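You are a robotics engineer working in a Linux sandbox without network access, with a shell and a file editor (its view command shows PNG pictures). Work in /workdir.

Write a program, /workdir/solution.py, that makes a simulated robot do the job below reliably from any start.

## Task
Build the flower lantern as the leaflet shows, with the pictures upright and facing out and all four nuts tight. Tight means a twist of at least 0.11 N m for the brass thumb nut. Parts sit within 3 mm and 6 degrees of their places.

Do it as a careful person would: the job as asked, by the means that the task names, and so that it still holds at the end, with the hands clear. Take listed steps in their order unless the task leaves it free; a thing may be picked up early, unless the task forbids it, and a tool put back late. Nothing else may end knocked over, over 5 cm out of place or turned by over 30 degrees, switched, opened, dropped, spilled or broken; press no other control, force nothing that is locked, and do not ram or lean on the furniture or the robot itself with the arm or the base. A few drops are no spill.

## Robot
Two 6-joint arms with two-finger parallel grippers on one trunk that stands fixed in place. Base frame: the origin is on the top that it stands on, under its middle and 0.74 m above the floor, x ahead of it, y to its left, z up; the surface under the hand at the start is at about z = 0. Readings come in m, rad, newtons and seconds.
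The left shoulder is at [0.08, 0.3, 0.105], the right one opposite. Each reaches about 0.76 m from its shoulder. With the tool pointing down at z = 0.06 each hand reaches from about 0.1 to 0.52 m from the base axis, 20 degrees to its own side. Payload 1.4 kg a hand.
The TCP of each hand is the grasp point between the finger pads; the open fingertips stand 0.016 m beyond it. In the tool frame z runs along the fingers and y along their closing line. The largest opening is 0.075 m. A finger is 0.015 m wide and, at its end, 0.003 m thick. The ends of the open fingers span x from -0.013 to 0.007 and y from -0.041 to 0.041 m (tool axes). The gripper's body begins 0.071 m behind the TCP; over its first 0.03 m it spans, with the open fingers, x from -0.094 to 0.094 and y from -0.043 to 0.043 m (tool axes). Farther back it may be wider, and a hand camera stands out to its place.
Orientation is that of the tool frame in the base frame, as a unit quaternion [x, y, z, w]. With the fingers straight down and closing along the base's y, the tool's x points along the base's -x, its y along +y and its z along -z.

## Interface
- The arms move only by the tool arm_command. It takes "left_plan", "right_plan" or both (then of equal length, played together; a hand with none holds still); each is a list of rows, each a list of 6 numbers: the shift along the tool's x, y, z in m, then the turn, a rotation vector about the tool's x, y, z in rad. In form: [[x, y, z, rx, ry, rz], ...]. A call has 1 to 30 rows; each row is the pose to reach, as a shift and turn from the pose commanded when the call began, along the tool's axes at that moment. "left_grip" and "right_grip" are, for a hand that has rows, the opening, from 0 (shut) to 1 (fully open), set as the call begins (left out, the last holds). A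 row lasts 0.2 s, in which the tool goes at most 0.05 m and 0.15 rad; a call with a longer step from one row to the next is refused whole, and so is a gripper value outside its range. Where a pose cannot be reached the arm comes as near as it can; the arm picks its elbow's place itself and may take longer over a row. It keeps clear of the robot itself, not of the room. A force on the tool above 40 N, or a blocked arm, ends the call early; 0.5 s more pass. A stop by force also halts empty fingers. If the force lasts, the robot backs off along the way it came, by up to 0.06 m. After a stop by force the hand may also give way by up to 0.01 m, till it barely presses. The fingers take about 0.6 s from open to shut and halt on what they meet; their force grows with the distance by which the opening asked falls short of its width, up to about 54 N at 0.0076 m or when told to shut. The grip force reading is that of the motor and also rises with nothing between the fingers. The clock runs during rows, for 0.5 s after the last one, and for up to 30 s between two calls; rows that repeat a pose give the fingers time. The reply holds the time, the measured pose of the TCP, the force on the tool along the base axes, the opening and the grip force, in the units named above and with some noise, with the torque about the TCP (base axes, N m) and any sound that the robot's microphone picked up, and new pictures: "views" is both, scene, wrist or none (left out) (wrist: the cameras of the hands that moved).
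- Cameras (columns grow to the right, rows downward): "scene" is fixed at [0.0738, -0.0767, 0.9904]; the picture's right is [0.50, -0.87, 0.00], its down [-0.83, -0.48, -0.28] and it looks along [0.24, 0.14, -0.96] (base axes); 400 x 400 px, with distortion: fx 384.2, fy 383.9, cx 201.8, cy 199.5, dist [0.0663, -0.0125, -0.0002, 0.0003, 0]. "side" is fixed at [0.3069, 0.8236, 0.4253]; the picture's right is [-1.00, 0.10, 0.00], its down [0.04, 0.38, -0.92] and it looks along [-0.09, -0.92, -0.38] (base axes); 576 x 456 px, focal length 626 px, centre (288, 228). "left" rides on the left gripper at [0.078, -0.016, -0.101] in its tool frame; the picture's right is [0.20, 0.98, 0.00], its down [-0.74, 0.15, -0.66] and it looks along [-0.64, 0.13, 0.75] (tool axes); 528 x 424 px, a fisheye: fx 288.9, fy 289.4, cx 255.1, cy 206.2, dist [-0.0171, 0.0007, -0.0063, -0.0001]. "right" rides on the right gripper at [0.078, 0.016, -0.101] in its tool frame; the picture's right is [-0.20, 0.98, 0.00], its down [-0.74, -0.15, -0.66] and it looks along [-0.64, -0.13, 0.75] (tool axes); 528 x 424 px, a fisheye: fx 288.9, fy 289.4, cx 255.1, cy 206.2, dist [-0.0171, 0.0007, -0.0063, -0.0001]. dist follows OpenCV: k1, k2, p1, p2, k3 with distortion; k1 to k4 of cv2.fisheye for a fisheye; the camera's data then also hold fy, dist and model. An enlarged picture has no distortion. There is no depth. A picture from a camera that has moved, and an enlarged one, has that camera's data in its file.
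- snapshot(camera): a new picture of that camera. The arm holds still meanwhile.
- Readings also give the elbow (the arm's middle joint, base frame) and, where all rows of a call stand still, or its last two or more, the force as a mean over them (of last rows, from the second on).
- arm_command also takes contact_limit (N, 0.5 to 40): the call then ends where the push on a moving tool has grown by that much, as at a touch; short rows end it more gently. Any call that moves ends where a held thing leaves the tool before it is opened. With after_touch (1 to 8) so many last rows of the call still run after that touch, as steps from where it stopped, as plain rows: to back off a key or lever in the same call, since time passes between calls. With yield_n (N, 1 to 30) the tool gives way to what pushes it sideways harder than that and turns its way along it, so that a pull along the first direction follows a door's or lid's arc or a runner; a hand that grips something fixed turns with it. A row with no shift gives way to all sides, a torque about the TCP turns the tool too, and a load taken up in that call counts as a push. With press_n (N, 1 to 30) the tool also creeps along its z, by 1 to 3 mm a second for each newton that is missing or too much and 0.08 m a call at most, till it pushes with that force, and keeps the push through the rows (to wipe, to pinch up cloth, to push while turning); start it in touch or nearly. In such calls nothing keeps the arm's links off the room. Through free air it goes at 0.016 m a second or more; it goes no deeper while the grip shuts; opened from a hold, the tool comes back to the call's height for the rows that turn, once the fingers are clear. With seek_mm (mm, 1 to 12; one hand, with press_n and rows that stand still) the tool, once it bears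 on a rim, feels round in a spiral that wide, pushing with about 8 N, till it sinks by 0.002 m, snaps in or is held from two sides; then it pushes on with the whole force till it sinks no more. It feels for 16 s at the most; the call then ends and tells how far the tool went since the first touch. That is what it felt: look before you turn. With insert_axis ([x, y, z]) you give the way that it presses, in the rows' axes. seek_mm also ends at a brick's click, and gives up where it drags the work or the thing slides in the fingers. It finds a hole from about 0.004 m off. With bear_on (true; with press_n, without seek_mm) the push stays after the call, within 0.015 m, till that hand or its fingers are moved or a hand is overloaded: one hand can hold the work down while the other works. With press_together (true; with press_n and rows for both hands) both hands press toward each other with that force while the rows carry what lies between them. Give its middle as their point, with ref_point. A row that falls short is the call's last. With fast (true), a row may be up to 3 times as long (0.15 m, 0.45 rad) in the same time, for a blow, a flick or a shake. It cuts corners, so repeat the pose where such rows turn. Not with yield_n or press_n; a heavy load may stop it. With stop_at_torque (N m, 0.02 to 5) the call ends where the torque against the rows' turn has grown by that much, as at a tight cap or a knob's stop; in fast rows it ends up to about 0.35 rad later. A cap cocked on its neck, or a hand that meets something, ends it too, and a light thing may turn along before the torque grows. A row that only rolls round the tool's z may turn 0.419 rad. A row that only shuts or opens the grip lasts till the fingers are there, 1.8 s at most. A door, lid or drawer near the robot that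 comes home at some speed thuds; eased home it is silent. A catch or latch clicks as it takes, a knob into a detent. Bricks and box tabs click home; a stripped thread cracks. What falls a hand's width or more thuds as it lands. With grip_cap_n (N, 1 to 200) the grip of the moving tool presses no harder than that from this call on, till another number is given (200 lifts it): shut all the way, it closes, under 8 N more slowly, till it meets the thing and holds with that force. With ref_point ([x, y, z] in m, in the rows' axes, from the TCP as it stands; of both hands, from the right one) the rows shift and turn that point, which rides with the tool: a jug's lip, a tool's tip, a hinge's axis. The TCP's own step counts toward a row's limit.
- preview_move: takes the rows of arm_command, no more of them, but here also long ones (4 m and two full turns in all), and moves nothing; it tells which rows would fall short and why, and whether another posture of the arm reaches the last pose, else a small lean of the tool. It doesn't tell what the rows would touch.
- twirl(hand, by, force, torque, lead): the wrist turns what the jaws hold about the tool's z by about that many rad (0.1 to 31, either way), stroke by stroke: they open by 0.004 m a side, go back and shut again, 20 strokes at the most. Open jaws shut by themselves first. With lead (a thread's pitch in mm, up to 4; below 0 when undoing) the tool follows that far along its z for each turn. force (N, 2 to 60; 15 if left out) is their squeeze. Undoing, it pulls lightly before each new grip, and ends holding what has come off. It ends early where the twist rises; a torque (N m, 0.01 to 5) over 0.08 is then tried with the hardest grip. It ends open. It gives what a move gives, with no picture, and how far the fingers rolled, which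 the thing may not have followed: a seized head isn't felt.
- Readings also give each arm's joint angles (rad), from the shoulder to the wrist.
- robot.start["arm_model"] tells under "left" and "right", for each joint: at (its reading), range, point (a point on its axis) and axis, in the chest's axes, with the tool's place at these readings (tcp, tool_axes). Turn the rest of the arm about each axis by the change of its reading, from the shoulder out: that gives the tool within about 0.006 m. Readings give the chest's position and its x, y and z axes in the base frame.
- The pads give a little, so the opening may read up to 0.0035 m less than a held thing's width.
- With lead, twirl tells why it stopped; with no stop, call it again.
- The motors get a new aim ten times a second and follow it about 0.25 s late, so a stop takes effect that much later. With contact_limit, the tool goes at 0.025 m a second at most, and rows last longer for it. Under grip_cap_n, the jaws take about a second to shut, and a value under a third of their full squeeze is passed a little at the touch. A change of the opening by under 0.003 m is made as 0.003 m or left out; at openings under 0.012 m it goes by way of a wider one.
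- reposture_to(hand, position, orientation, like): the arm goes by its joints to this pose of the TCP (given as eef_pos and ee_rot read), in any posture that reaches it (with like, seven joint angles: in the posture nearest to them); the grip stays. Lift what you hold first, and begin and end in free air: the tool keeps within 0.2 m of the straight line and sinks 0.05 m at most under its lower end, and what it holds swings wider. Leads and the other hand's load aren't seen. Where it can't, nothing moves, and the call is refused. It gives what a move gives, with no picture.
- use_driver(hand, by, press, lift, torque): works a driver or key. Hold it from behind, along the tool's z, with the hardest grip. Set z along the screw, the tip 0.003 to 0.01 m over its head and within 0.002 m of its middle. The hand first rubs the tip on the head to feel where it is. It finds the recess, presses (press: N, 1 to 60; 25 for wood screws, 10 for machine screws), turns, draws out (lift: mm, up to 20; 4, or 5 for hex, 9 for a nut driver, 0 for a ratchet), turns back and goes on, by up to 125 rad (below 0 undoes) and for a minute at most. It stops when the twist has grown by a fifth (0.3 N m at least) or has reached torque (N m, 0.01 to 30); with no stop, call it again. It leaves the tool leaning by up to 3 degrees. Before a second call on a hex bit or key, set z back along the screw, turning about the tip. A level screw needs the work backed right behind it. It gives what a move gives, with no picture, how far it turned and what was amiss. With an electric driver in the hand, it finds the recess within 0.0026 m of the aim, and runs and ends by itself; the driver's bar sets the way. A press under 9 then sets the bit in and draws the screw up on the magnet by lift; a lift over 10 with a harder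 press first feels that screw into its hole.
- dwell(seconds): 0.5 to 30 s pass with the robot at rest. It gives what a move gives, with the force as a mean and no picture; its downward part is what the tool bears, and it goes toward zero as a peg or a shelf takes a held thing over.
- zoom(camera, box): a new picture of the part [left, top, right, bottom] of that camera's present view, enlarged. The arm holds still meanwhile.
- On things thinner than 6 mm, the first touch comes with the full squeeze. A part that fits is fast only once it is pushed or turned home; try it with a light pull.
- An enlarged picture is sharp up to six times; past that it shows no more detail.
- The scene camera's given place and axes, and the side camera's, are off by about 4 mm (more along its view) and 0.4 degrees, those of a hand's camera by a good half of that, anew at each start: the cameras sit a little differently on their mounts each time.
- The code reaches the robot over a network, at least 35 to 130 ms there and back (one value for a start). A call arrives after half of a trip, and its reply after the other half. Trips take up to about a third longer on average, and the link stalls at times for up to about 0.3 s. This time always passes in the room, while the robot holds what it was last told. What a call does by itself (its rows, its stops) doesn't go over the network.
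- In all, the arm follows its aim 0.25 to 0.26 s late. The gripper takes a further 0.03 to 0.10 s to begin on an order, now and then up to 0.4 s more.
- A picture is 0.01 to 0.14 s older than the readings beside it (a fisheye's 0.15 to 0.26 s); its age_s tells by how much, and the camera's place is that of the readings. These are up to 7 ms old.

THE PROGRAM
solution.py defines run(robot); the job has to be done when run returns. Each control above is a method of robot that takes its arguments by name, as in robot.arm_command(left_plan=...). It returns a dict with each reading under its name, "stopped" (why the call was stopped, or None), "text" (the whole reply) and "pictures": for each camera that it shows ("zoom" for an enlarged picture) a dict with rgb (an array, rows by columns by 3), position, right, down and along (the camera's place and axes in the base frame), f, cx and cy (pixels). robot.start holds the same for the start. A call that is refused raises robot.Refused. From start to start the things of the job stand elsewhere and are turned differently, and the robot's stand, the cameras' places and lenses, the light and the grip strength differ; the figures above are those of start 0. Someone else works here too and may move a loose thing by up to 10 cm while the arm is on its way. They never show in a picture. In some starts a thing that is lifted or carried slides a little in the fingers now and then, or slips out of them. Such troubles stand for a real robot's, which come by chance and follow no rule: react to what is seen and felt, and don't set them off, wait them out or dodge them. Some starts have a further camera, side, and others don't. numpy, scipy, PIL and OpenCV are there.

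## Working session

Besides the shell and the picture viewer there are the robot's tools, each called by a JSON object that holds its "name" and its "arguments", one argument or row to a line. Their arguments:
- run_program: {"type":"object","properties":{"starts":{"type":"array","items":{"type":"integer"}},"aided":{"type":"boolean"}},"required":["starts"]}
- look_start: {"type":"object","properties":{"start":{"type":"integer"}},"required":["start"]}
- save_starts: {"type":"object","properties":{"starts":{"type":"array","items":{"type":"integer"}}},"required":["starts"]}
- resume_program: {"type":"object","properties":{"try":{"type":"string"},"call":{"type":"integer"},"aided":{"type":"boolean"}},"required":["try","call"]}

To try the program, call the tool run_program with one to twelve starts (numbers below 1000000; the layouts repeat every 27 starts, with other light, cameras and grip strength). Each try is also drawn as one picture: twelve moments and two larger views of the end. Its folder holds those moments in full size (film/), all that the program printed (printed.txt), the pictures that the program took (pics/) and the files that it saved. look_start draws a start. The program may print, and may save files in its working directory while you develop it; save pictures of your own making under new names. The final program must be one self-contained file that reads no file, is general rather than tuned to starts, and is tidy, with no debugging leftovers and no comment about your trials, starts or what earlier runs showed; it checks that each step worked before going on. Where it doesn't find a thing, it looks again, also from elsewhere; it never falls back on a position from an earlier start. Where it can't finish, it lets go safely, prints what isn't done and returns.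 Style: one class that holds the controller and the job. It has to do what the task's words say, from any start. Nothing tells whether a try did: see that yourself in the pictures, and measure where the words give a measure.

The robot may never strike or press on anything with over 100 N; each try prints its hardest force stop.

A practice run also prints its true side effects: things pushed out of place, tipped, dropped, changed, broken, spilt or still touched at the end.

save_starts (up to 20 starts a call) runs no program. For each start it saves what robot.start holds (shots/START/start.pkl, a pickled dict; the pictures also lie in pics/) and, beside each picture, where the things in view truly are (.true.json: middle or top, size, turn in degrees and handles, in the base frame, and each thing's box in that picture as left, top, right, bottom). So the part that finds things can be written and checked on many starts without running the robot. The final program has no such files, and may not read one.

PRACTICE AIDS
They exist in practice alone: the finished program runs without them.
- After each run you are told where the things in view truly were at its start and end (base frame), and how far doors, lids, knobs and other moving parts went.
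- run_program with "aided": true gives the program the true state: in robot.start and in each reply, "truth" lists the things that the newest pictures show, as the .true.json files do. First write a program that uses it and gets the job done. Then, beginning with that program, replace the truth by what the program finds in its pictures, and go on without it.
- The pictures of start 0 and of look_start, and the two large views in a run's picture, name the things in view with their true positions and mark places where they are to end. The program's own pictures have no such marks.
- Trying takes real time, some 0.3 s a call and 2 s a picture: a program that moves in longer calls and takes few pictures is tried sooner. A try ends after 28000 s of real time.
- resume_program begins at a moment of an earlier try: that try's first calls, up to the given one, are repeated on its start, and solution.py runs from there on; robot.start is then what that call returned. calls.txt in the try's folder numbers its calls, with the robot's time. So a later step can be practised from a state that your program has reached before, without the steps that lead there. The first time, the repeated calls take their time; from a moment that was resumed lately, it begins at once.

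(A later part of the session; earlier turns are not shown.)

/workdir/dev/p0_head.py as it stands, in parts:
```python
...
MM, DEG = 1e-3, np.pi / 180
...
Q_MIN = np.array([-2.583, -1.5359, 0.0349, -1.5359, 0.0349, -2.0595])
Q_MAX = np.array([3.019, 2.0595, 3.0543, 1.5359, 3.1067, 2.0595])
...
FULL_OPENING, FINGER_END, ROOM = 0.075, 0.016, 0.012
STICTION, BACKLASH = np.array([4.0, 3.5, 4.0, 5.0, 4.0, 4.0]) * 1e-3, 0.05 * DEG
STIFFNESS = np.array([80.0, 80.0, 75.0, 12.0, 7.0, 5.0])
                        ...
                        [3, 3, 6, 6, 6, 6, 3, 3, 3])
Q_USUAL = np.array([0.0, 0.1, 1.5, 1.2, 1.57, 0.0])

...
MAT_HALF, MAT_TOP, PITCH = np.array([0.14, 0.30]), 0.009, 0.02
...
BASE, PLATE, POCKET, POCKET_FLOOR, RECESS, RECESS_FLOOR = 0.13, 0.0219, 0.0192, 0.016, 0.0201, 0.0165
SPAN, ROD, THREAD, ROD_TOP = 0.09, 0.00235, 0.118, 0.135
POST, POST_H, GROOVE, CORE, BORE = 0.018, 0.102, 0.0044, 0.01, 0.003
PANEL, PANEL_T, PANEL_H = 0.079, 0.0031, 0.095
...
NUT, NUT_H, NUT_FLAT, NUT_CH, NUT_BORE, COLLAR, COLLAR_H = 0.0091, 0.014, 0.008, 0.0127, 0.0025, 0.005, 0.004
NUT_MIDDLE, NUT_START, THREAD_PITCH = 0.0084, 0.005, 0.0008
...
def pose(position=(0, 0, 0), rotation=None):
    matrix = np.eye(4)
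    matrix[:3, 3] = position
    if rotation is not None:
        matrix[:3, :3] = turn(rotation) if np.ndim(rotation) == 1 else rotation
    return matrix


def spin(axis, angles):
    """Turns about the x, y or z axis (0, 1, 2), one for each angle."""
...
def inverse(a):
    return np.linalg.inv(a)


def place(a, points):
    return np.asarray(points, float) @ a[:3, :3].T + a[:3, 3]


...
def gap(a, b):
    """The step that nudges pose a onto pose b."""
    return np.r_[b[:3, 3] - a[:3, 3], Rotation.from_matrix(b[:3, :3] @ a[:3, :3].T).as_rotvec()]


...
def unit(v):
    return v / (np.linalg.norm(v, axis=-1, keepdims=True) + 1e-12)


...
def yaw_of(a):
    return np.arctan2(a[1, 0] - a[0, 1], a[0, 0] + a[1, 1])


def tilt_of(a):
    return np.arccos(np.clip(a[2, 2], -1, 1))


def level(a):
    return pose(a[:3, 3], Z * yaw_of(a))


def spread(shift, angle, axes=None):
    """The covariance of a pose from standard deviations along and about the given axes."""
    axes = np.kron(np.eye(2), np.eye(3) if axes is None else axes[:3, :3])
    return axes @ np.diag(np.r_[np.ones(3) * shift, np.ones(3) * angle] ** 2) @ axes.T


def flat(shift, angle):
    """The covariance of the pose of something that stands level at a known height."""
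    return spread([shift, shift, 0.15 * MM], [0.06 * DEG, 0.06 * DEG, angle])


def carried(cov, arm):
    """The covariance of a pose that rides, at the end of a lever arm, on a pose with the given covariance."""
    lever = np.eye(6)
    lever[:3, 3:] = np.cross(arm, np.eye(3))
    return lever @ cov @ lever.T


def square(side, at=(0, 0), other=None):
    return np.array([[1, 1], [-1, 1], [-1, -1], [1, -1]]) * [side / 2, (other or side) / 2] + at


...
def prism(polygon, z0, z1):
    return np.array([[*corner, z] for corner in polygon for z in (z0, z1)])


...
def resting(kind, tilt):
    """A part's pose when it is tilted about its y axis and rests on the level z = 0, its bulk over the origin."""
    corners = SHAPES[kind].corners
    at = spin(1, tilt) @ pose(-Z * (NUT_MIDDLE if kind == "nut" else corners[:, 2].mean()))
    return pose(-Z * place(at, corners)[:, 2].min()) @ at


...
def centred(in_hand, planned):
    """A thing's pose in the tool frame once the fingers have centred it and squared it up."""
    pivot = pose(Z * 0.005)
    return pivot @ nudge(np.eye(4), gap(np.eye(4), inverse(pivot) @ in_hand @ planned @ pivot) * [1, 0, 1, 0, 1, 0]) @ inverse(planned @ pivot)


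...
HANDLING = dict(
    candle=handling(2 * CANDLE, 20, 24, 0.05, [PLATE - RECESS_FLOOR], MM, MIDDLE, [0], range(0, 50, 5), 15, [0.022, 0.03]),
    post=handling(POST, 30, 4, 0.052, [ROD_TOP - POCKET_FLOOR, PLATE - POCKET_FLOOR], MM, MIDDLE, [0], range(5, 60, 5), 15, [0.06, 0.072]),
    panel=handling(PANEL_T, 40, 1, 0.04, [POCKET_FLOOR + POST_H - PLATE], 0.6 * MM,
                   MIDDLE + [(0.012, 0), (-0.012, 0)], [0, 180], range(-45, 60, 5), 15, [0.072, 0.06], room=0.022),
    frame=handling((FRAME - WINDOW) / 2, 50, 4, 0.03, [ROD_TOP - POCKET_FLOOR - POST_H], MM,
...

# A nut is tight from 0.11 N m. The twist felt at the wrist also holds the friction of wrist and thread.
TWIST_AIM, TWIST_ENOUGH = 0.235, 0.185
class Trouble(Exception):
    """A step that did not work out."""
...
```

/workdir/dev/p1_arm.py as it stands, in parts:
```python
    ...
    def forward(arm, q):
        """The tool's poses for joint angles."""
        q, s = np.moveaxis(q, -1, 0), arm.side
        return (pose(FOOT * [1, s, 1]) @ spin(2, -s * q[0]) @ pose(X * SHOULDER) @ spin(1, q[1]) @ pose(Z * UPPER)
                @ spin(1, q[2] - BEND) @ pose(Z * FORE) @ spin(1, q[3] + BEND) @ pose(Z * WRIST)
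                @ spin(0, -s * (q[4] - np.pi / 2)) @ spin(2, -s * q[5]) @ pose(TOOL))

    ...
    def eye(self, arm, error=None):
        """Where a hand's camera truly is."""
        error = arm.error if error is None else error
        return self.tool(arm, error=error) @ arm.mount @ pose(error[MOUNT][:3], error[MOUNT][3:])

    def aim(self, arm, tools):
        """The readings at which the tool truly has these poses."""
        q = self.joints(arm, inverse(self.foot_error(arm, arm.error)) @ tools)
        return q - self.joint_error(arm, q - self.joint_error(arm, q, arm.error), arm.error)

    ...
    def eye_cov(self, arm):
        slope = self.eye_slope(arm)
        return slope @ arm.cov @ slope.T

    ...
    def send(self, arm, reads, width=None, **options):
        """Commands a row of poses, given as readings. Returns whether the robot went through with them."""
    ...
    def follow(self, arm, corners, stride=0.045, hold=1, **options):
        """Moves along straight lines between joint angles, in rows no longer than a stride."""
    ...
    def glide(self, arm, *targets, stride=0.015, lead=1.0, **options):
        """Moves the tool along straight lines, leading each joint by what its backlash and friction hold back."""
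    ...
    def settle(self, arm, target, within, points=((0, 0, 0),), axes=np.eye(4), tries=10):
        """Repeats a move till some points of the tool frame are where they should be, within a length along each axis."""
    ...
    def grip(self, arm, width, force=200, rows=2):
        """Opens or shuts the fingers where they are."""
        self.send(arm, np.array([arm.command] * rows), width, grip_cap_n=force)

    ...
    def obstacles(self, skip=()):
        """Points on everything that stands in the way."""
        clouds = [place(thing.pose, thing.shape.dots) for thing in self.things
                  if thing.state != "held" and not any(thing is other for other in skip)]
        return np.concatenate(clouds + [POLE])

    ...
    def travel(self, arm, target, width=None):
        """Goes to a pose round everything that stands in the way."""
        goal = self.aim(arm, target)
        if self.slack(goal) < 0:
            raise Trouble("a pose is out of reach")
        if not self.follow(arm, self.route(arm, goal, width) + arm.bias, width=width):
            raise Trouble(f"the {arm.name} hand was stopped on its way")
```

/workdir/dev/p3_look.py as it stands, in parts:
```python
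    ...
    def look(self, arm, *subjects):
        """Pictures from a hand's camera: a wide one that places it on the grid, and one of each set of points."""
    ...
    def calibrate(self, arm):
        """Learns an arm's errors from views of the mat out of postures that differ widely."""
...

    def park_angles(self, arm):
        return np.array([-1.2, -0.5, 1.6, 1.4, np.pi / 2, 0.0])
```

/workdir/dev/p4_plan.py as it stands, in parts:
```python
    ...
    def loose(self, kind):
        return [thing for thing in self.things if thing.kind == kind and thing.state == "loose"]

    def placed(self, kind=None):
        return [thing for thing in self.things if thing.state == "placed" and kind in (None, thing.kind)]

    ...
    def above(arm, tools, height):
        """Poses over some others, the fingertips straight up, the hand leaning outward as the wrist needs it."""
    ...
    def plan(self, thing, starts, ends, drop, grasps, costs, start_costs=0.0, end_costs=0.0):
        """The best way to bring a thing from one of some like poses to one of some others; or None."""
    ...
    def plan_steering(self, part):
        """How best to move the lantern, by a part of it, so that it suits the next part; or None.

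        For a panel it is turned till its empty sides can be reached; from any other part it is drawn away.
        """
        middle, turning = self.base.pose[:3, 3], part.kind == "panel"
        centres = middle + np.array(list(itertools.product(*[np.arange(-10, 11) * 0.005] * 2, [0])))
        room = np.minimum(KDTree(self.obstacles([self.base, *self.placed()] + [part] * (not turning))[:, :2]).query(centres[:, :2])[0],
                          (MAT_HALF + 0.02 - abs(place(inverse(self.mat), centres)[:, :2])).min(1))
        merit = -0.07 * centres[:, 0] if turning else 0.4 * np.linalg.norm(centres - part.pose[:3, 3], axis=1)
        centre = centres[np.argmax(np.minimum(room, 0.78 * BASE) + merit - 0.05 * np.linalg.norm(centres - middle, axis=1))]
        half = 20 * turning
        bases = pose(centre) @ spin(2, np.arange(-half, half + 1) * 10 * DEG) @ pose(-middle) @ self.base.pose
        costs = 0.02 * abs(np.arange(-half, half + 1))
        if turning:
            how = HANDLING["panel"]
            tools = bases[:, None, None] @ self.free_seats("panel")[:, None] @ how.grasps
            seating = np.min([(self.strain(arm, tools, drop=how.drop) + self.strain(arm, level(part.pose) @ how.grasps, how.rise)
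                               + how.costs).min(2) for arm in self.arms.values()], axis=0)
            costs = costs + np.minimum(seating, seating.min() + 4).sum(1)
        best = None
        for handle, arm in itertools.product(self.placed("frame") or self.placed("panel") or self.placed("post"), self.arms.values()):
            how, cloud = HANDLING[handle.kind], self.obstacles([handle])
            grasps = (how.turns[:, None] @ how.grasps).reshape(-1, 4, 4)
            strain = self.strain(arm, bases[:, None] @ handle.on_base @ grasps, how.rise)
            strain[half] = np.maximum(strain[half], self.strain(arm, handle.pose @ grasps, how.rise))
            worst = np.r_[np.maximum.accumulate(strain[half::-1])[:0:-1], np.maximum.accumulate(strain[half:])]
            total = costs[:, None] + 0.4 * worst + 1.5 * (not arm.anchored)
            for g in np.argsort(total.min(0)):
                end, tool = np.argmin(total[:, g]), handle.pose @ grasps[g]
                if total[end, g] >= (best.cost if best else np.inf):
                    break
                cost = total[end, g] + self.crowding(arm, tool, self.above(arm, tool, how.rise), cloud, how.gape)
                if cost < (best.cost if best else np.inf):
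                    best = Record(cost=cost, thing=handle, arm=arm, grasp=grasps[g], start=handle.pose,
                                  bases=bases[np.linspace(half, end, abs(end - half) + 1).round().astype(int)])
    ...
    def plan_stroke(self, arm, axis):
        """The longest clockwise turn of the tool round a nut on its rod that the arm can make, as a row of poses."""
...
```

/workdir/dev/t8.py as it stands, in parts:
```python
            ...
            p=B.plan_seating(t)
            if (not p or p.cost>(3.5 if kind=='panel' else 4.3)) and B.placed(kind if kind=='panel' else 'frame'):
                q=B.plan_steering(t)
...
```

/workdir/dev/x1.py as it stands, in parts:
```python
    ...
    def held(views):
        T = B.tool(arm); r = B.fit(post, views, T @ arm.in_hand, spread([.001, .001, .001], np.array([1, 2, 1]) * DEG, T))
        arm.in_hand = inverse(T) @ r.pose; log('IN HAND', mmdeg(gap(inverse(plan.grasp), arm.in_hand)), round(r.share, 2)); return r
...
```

```bash
cd /workdir/dev; python3 - <<'E'
s=open('p4_plan.py').read()
a=s.index("        middle, turning = self.base"); b=s.index("        bases = pose(centre)")
s=s[:a]+'''        middle, turning = self.base.pose[:3, 3], part.kind == "panel"
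        shifts = np.array(list(itertools.product(*[np.arange(-12, 13) * 0.005] * 2, [0])))
        cloud = place(inverse(self.base.pose), self.obstacles([self.base, *self.placed()]))[:, :2]
        room = KDTree(cloud).query(shifts[:, :2], p=2 if turning else np.inf)[0] - BASE * (0.71 if turning else 0.5)
        centres = place(level(self.base.pose), shifts)
        room = np.minimum(room, (MAT_HALF - 0.07 - abs(place(inverse(self.mat), centres)[:, :2])).min(1))
        others = np.array([thing.pose[:3, 3] for thing in (self.loose("nut") if turning else []) + [part]])
        apart = np.minimum(np.linalg.norm(centres[:, None] - others, axis=2), 0.15).min(1)
        centre = centres[np.argmax(np.minimum(room, 0.008) + 0.3 * apart - 0.04 * np.linalg.norm(shifts, axis=1) - 0.03 * centres[:, 0])]
        half = 20 * turning
'''+s[b:]
s=s.replace("total = costs[:, None] + 0.4 * worst + 1.5 * (not arm.anchored)","total = costs[:, None] + 0.4 * (worst + np.tile(how.costs, len(how.turns))) + 1.5 * (not arm.anchored)")
open('p4_plan.py','w').write(s)
s=open('t8.py').read()
s=s.replace("(3.5 if kind","(2.9 if kind")
open('t8.py','w').write(s)
E
python3 t8.py 0 2 7 8 9 10 16 20 21 23 24| sed 's/([-0-9,]*)//g'
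cat > p5_job.py <<'E'

    # ------------------------------------------------------------------ keeping track of things

    def move_lantern(self, at):
        self.base.pose = at
        for part in self.placed():
            part.pose = at @ part.on_base

    def refit(self, arm, thing, views, doubt, at=None):
        """Locates a thing anew, within some doubt of where it was. Returns whether it was seen there."""
        at = thing.pose if at is None else at
        fit = self.fit(thing, views, at, doubt + carried(self.eye_cov(arm), (at - self.eye(arm))[:3, 3]))
        if fit.share >= SEEN:
            thing.pose = fit.pose
            if thing.state == "placed":
                thing.on_base = inverse(self.base.pose) @ fit.pose
        return fit.share >= SEEN

    def refit_lantern(self, arm, views, shift=0.001):
        """Locates the lantern anew by its base and, once that is on, its frame. Returns whether it was seen."""
        seen = False
        for part in self.placed("frame") + [self.base]:
            on_base = inverse(self.base.pose) @ part.pose
            standing = pose([*self.base.pose[:2, 3], MAT_TOP], Z * yaw_of(self.base.pose)) @ on_base
            for doubt in [0.4 * MM] if seen else [shift, shift + 0.004]:
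                if self.refit(arm, part, views, flat(doubt, doubt / 0.06), standing):
                    part.on_base, seen = on_base, True
                    self.move_lantern(part.pose @ inverse(on_base))
                    break
        return seen

    def view_lantern(self, arm, *subjects, shift=0.001):
        """Looks at the lantern and at some points, and locates it. Returns the pictures."""
        views = self.look(arm, *subjects or [place(self.base.pose, prism(square(BASE), 0, ROD_TOP))])
        if not self.refit_lantern(arm, views, shift):
            raise Trouble("the lantern is not where it was")
        return views

    def holds(self, arm):
        return arm.held is not None and arm.opening > HANDLING[arm.held.kind].width * 0.8 - MM

    def held_pose(self, arm):
        return self.tool(arm) @ arm.in_hand

    def refit_held(self, arm, views):
        """Measures how the held thing lies in the fingers, where it may have slid."""
        if not self.holds(arm):
            raise Trouble(f"the {arm.held.kind} has left the fingers")
        tool, best = self.tool(arm), None
        for slide in (1, 7):
            doubt = carried(spread(np.array([slide, 1, slide]) * 0.6 * MM, np.array([0.4, 0.7 * slide, 0.4]) * DEG, tool),
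                            self.held_pose(arm)[:3, 3] - place(tool, Z * 0.005))
            fit = self.fit(arm.held, views, self.held_pose(arm), doubt)
            best = fit if best is None or fit.share > best.share + 0.05 else best
            if best.share > 0.68:
                break
        if best.share < 0.3:
            raise Trouble(f"the {arm.held.kind} is not seen in the fingers")
        arm.in_hand = inverse(tool) @ best.pose

    # ------------------------------------------------------------------ taking and letting go

    def park(self, arm):
        """Takes a hand out of the way of the other one and of the scene camera."""
        if abs(arm.q - PARKED).max() > 0.1:
            self.travel(arm, self.tool(arm, PARKED))

    def call_up(self, arm):
        """Makes an arm the one that works."""
        self.park(next(other for other in self.arms.values() if other is not arm))
        if not arm.anchored:
            self.calibrate(arm)

    def take(self, plan):
        """Comes down on a thing, located once more from close by, and grips it."""
        arm, thing, how = plan.arm, plan.thing, HANDLING[plan.thing.kind]
        self.call_up(arm)
        in_stand = thing.kind == "panel" and thing.state == "loose"
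        self.travel(arm, pose(-0.04 * in_stand * thing.pose[:3, 1]) @ self.above(arm, plan.start @ plan.grasp, how.rise), how.gape)
        offset, corners = inverse(thing.pose) @ plan.start, place(thing.pose, thing.shape.corners)
        if thing.state == "placed":
            self.view_lantern(arm)
        elif not self.relocate(arm, thing, self.look(arm, corners)):
            raise Trouble(f"the {thing.kind} is not where it was")
        start = level(thing.pose) if in_stand else thing.pose @ offset
        target = start @ plan.grasp
        self.settle(arm, self.above(arm, target, how.rise), np.array([2, 2, 4]) * MM)
        self.glide(arm, target, stride=0.01, hold=0)
        self.settle(arm, target, np.array([0.8, 0.8, 1.2]) * MM, tries=5)
        at = inverse(self.tool(arm)) @ start
        self.grip(arm, 0, how.force, rows=4)
        arm.held, arm.in_hand = thing, centred(at, plan.grasp)
        if not self.holds(arm):
            raise Trouble(f"the {thing.kind} was missed")

    def lift(self, arm):
        """Lifts what a hand has taken clear of where it stood."""
        arm.held.state = "held"
        self.glide(arm, self.above(arm, self.tool(arm), 0.025))
        if not self.holds(arm):
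            raise Trouble(f"the {arm.held.kind} has left the fingers")

    def release(self, arm, rise=True):
        """Opens the fingers and rises from what they held."""
        how, arm.held = HANDLING[arm.held.kind], None
        self.grip(arm, how.width + ROOM)
        if rise:
            self.glide(arm, self.above(arm, self.tool(arm), how.rise))

    def relocate(self, arm, thing, views):
        """Locates a loose thing from close by. Returns whether it was seen."""
        doubt = flat(0.004, 3 * DEG)
        if thing.kind == "panel":
            doubt = spread([0.003, 0.003, 0.3 * MM], np.array([2, 0.2, 2]) * DEG, thing.pose)
        elif thing.kind == "roof":
            doubt = spread([0.004, 0.004, 0.001], np.array([2, 2, 3]) * DEG)
        elif thing.kind in ("nut", "candle"):
            doubt = flat(0.004, 0.1 * DEG if abs(thing.pose[2, 2]) > 0.7 else 8 * DEG)
        return self.refit(arm, thing, views, doubt)

    def set_aside(self, plan):
        """Takes a loose thing and sets it down as planned."""
        arm, thing = plan.arm, plan.thing
        self.take(plan)
        self.lift(arm)
        self.travel(arm, pose(Z * 0.03) @ plan.end @ inverse(arm.in_hand))
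        self.refit_held(arm, self.look(arm, place(self.held_pose(arm), thing.shape.corners)))
        self.lower(arm, plan.end, 0, stride=0.008)
        self.settle(arm, plan.end @ inverse(arm.in_hand), np.array([3, 3, 1]) * MM, tries=3)
        thing.pose, thing.state = self.held_pose(arm), "loose"
        self.release(arm)
        if thing.kind == "nut":
            floor = pose([*place(thing.pose, Z * NUT_MIDDLE)[:2], MAT_TOP], Z * np.arctan2(-thing.pose[0, 1], thing.pose[1, 1]))
            thing.pose = floor @ resting("nut", np.round(tilt_of(thing.pose) / (np.pi / 2)) * np.pi / 2)

    def steer(self, plan):
        """Slides the lantern over the mat, holding it by one of its parts."""
        arm, handle = plan.arm, plan.thing
        self.take(plan)
        self.glide(arm, *(plan.bases @ handle.on_base @ inverse(arm.in_hand)), stride=0.008)
        self.move_lantern(level(self.held_pose(arm) @ inverse(handle.on_base)))
        self.release(arm)
        self.view_lantern(arm, shift=0.003)

    # ------------------------------------------------------------------ fitting parts into the lantern

    def sight(self, arm, seat):
        """Measures the held part and its seat in the same pictures. Returns the seat's pose."""
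        part = arm.held
        corners = place(self.held_pose(arm), part.shape.corners)
        views = self.view_lantern(arm, np.r_[corners, corners - Z * 0.025])
        self.refit_held(arm, views)
        goal = self.base.pose @ seat
        if part.kind == "panel":
            posts = sorted(self.placed("post"), key=lambda post: np.linalg.norm(post.pose[:3, 3] - goal[:3, 3]))[:2]
            ends = []
            for post in posts:
                self.refit(arm, post, views, flat(0.4 * MM, DEG), self.base.pose @ post.seat)
                inward = max((X, Y, -X, -Y), key=lambda axis: (post.pose[:3, :3] @ axis) @ (goal - post.pose)[:3, 3])
                ends.append(place(post.pose, inward * (CORE + POST) / 4 + Z * POST_H))
            along = (ends[1] - ends[0]) * np.sign((ends[1] - ends[0]) @ goal[:3, 0])
            goal = pose([*np.mean(ends, 0)[:2], goal[2, 3]], Z * np.arctan2(along[1], along[0]))
        return goal

    def lower(self, arm, goal, height, **options):
        """Moves the held part to a height over a goal."""
        self.glide(arm, pose(Z * height) @ goal @ inverse(arm.in_hand), **options)

    def enter(self, arm, way, points, within):
        """Lines some points of the held part up at the first pose of a way, and follows it. Returns how far they lag."""
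        way, points = way @ inverse(arm.in_hand), place(arm.in_hand, points)
        self.settle(arm, way[0], np.array(within) * MM, points, way[0] @ arm.in_hand)
        self.glide(arm, *way[1:], stride=0.003, lead=0.8)
        return (place(self.tool(arm), points) - place(way[-1], points))[:, 2].max()

    def pass_gate(self, arm, goal, gate):
        """Lowers the held part into a mouth that lies at some height over its goal. Returns whether it went in."""
        kind, how = arm.held.kind, HANDLING[arm.held.kind]
        if kind != "panel":
            points = prism(square(SPAN), 0, 0)[::2] if kind == "frame" else [0 * Z]
            way, within = np.array([pose(Z * (gate + 0.0025)), pose(Z * (gate - 0.0055))]) @ goal, 0.5 * how.play / MM
            return self.enter(arm, way, points, (within, within, 1.5)) < 0.003 + 0.1 * how.rest
        side = np.sign(arm.in_hand[0, 0])
        corner = X * side * PANEL / 2

        def tilted(*stops):
            return np.array([goal @ pose(corner + X * side * out * MM + Z * (gate - depth * MM), Y * side * tilt * DEG)
                             @ pose(-corner) for tilt, out, depth in stops])

        return (self.enter(arm, tilted((6, -1.5, -2.5), (6, -1.5, 5.5)), [corner], (1, 0.25, 1.5)) < 0.003 and
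                self.enter(arm, tilted((6, -0.5, 5.5), (6, 2, 6), (2, 2, 7), (0, 1, 8)), [-corner], (2, 0.3, 1.5)) < 0.003)

    def sink(self, arm, goal, *heights):
        """Lets the held part down by stages to some heights over its goal. Returns whether it followed."""
        for height in heights:
            self.lower(arm, goal, height, stride=0.008)
            if self.stopped or (self.held_pose(arm) - goal)[2, 3] > max(height, 0) + 0.004:
                return False
        return True

    def insert(self, arm, seat):
        """Carries the held part over its seat and down into it, looking before each mouth and at the end."""
        part, how = arm.held, HANDLING[arm.held.kind]
        self.travel(arm, pose(Z * how.drop) @ self.base.pose @ seat @ inverse(arm.in_hand))
        for _ in range(12):
            goal = self.sight(arm, seat)
            off = place(self.held_pose(arm), part.shape.corners) - place(goal, part.shape.corners)
            height = off[:, 2].max()
            if height < how.rest + 0.002 and np.linalg.norm(off[:, :2].mean(0)) < 0.003:
                return
            gates = [gate for gate in how.gates if gate < height + 0.0025]
            if not gates:
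                self.lower(arm, goal, how.rest - 0.004)
            elif not (self.pass_gate(arm, goal, gates[0]) and (gates[0] < 0.01 or self.sink(
                    arm, goal, *[gates[0] - 0.018] * (gates[0] > 0.03), gates[1] + 0.005 if gates[1:] else -0.001))):
                self.lower(arm, goal, gates[0] + 0.007, stride=0.005)
        raise Trouble(f"the {part.kind} does not go into its place")

    def install(self, plan):
        """Takes a part, puts it in its seat, lets go and checks that it is there."""
        arm, part, how = plan.arm, plan.thing, HANDLING[plan.thing.kind]
        seat = inverse(self.base.pose) @ plan.end
        self.take(plan)
        self.lift(arm)
        self.insert(arm, seat)
        part.state, part.seat, part.on_base = "placed", seat, pose(Z * how.rest) @ seat
        self.move_lantern(self.base.pose)
        self.release(arm, rise=part.kind != "nut")
        views = self.view_lantern(arm, place(part.pose, part.shape.corners))
        if not self.refit(arm, part, views, spread(0.7 * MM, DEG)):
            raise Trouble(f"the {part.kind} is not seen in its place")

    # ------------------------------------------------------------------ the nuts

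    def swing(self, arm, tools, width):
        """Sets the fingers and then swings the tool briskly through some poses."""
        q = self.aim(arm, tools)
        q += arm.bias + STICTION * np.tanh(np.diff(np.r_[[arm.q], q], axis=0) / 0.01)
        self.send(arm, np.r_[[arm.command], self.forward(arm, np.clip(q, Q_MIN, Q_MAX))], width, fast=True, grip_cap_n=200)

    def tighten(self, arm, tools, press):
        """Turns a seated nut with the hardest grip, pressing the lantern onto the mat. Returns the greatest twist."""
        self.grip(arm, 0, rows=3)
        inward = unit((self.base.pose - tools[0])[:3, 3] * [1, 1, 0])
        start, axis, twists = self.tool(arm), pose(place(tools[0], [-0.001, 0, 0.011])), [0.0]
        for angle in np.arange(0, 50, 5) * DEG:
            q = self.aim(arm, axis @ spin(2, -angle) @ inverse(axis) @ start)
            slope = np.array([gap(self.forward(arm, q), self.forward(arm, q + step)) for step in 1e-5 * np.eye(6)]) / 1e-5
            q += slope[:, :3] @ (press * (0.1 * inward - Z)) / STIFFNESS
            self.follow(arm, [np.clip(q, Q_MIN, Q_MAX)], hold=0)
            twists.append(abs((q - arm.q)[5]) * STIFFNESS[5])
            if twists[-1] > TWIST_AIM or (max(twists) > 0.1 and twists[-1] < max(twists[:-1]) - 0.01):
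                break
        self.follow(arm, [arm.q])
        self.grip(arm, 2 * NUT + 0.009)
        return max(twists)

    def screw(self, arm, nut):
        """Runs a nut down its rod, stroke by stroke, and tightens it."""
        wide, tries, turned = 2 * NUT + 0.009, 0, 0.0
        while turned < 3 * NUT_START / THREAD_PITCH * 2 * np.pi and tries < 4:
            views = self.view_lantern(arm, place(nut.pose, nut.shape.corners), shift=0.0015)
            rod = self.base.pose @ nut.seat
            guess = pose(Z * np.clip((nut.pose - rod)[2, 3], 0, NUT_START)) @ rod
            if not self.refit(arm, nut, views, spread([0.2 * MM, 0.2 * MM, MM], 0.1 * DEG), guess):
                raise Trouble("a nut is not seen on its rod")
            height = max((nut.pose - rod)[2, 3], 0.0)
            tools = self.plan_stroke(arm, rod[:3, 3] + Z * height)
            if len(tools) < 14:
                raise Trouble("a nut cannot be turned where it is")
            angle = (len(tools) - 1) * 5 * DEG
            pitch = THREAD_PITCH * angle / (2 * np.pi)
            rows = tools[np.linspace(0, len(tools) - 1, int(angle / 0.39) + 2).round().astype(int)]
            if np.linalg.norm((self.tool(arm) - tools[0])[:3, 3]) > 0.03:
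                self.travel(arm, pose(Z * 0.005) @ tools[len(tools) // 2], wide)
            self.glide(arm, *rows[:np.argmin([np.linalg.norm(gap(self.tool(arm), row)) for row in rows]) + 1][::-1], width=wide)
            strokes = min(int(np.ceil(height / pitch + 0.3)), int(0.0019 / pitch)) if height > 0.25 * MM or not tries else 0
            for stroke in range(1, strokes + 1):
                rows = pose(-Z * pitch * (stroke * pitch < height)) @ rows
                self.swing(arm, rows[1:], 2 * NUT - 0.0037)
                self.swing(arm, rows[-2::-1], wide)
            turned += strokes * angle
            nut.on_base = pose(Z * max(height - strokes * pitch, 0)) @ nut.seat
            self.move_lantern(self.base.pose)
            if height < 0.4 * MM:
                tries += 1
                self.settle(arm, rows[1], np.array([0.7, 0.7, 1.5]) * MM, tries=4)
                nut.twist = self.tighten(arm, rows[1:], 10 + 2 * tries)
                if nut.twist > TWIST_ENOUGH:
                    self.glide(arm, self.above(arm, self.tool(arm), 0.03))
                    return
        raise Trouble("a nut does not become tight")
E
python3 - <<'E'
s=open('/workdir/dev/p0_head.py').read()
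s=s.replace("Q_USUAL =","PARKED = np.array([-1.2, -0.5, 1.6, 1.4, np.pi / 2, 0.0])\nQ_USUAL =")
s=s.replace("# A nut is tight","# A thing counts as seen where this share of its edges is met.\nSEEN = 0.45\n\n# A nut is tight")
open('/workdir/dev/p0_head.py','w').write(s)
s=open('/workdir/dev/p3_look.py').read()
s=s[:s.index("\n    def park_angles")]
open('/workdir/dev/p3_look.py','w').write(s)
E
```

```text
 0 pane:l20/1.8 l20/2.1 l25/2.2 l30/2.6  fram:l10/1.1  nut:l10/2.2 l10/2.4 l10/2.4 [l5 0,50mm] r20/2.8  roof:l10/0.8  5.1
 2 pane:l25/1.7 l20/1.6 [l15 -100,11mm] l25/1.5 l20/1.7  fram:l15/1.3  nut:l10/2.1 tipr97/1.7 tipl7/1.5 l10/2.6 r20/2.6 l20/3.0  roof:l15/0.9  5.0
 7 pane:l20/1.8 l25/2.0 [l15 60,62mm] l20/1.3 l20/1.4  fram:l10/1.0  nut:l10/2.1 l10/2.2 l20/2.6 l10/2.9  roof:l15/0.8  3.1
 8 pane:r20/1.0 [r15 -60,29mm] r20/0.9 [r15 -90,0mm] r20/1.0 [r15 -80,0mm] r25/1.3  fram:r5/0.7  nut:r10/2.1 r10/2.3 r10/2.3 r10/2.6  roof:r10/0.7  3.5
 9 pane:r25/1.1 [r5 -110,16mm] r30/1.5 r30/2.0 [r15 -140,5mm] r25/1.2  fram:r10/1.1  nut:r10/2.1 r10/2.3 r45/3.4 [r10 0,60mm] r10/2.6  roof:r10/0.7  3.6
10 pane:r20/1.0 [r15 -80,36mm] r20/1.0 [r15 -90,0mm] r20/1.0 [r15 -70,0mm] r25/1.2  fram:r10/0.8  nut:tipr180/2.9 tipr180/3.1 tipr180/3.1 tipr180/3.1 [r5 0,22mm] XX[ 0.46 -0.18] r10/2.1 r10/2.3 r10/2.4  roof:r10/0.6  5.8
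16 pane:r20/0.9 [r5 -120,29mm] r25/1.4 [r15 -100,0mm] r20/1.8 r25/1.7  fram:r5/1.0  nut:r10/2.3 r10/2.4 r10/2.4 r20/2.7  roof:r15/0.7  3.6
20 pane:l20/1.6 l25/2.1 l25/2.3 [l15 70,21mm] l20/1.4  fram:r30/3.9  nut:l10/2.2 tipr97/2.4 tipl7/1.5 l10/2.5 l20/2.6 l20/2.7  roof:l15/0.8  4.8
21 pane:r20/1.0 [r15 -70,45mm] r20/0.9 [r15 -90,0mm] r20/1.0 [r15 -80,0mm] r25/1.2  fram:r5/0.7  nut:r10/2.1 r10/2.3 r10/2.3 r10/2.5  roof:r10/0.6  3.4
23 pane:r20/1.0 [r5 -110,45mm] r30/1.5 r25/2.3 [r15 -130,0mm] r25/1.3  fram:r10/0.9  nut:r10/2.1 r10/2.4 r15/2.6 r20/2.8  roof:r15/0.8  3.0
24 pane:r25/1.2 l45/2.4 [r15 -140,27mm] r25/1.5 l40/2.1  fram:r10/0.8  nut:r10/2.1 r10/2.5 r45/3.8 r20/3.9  roof:r15/0.7  4.0
```

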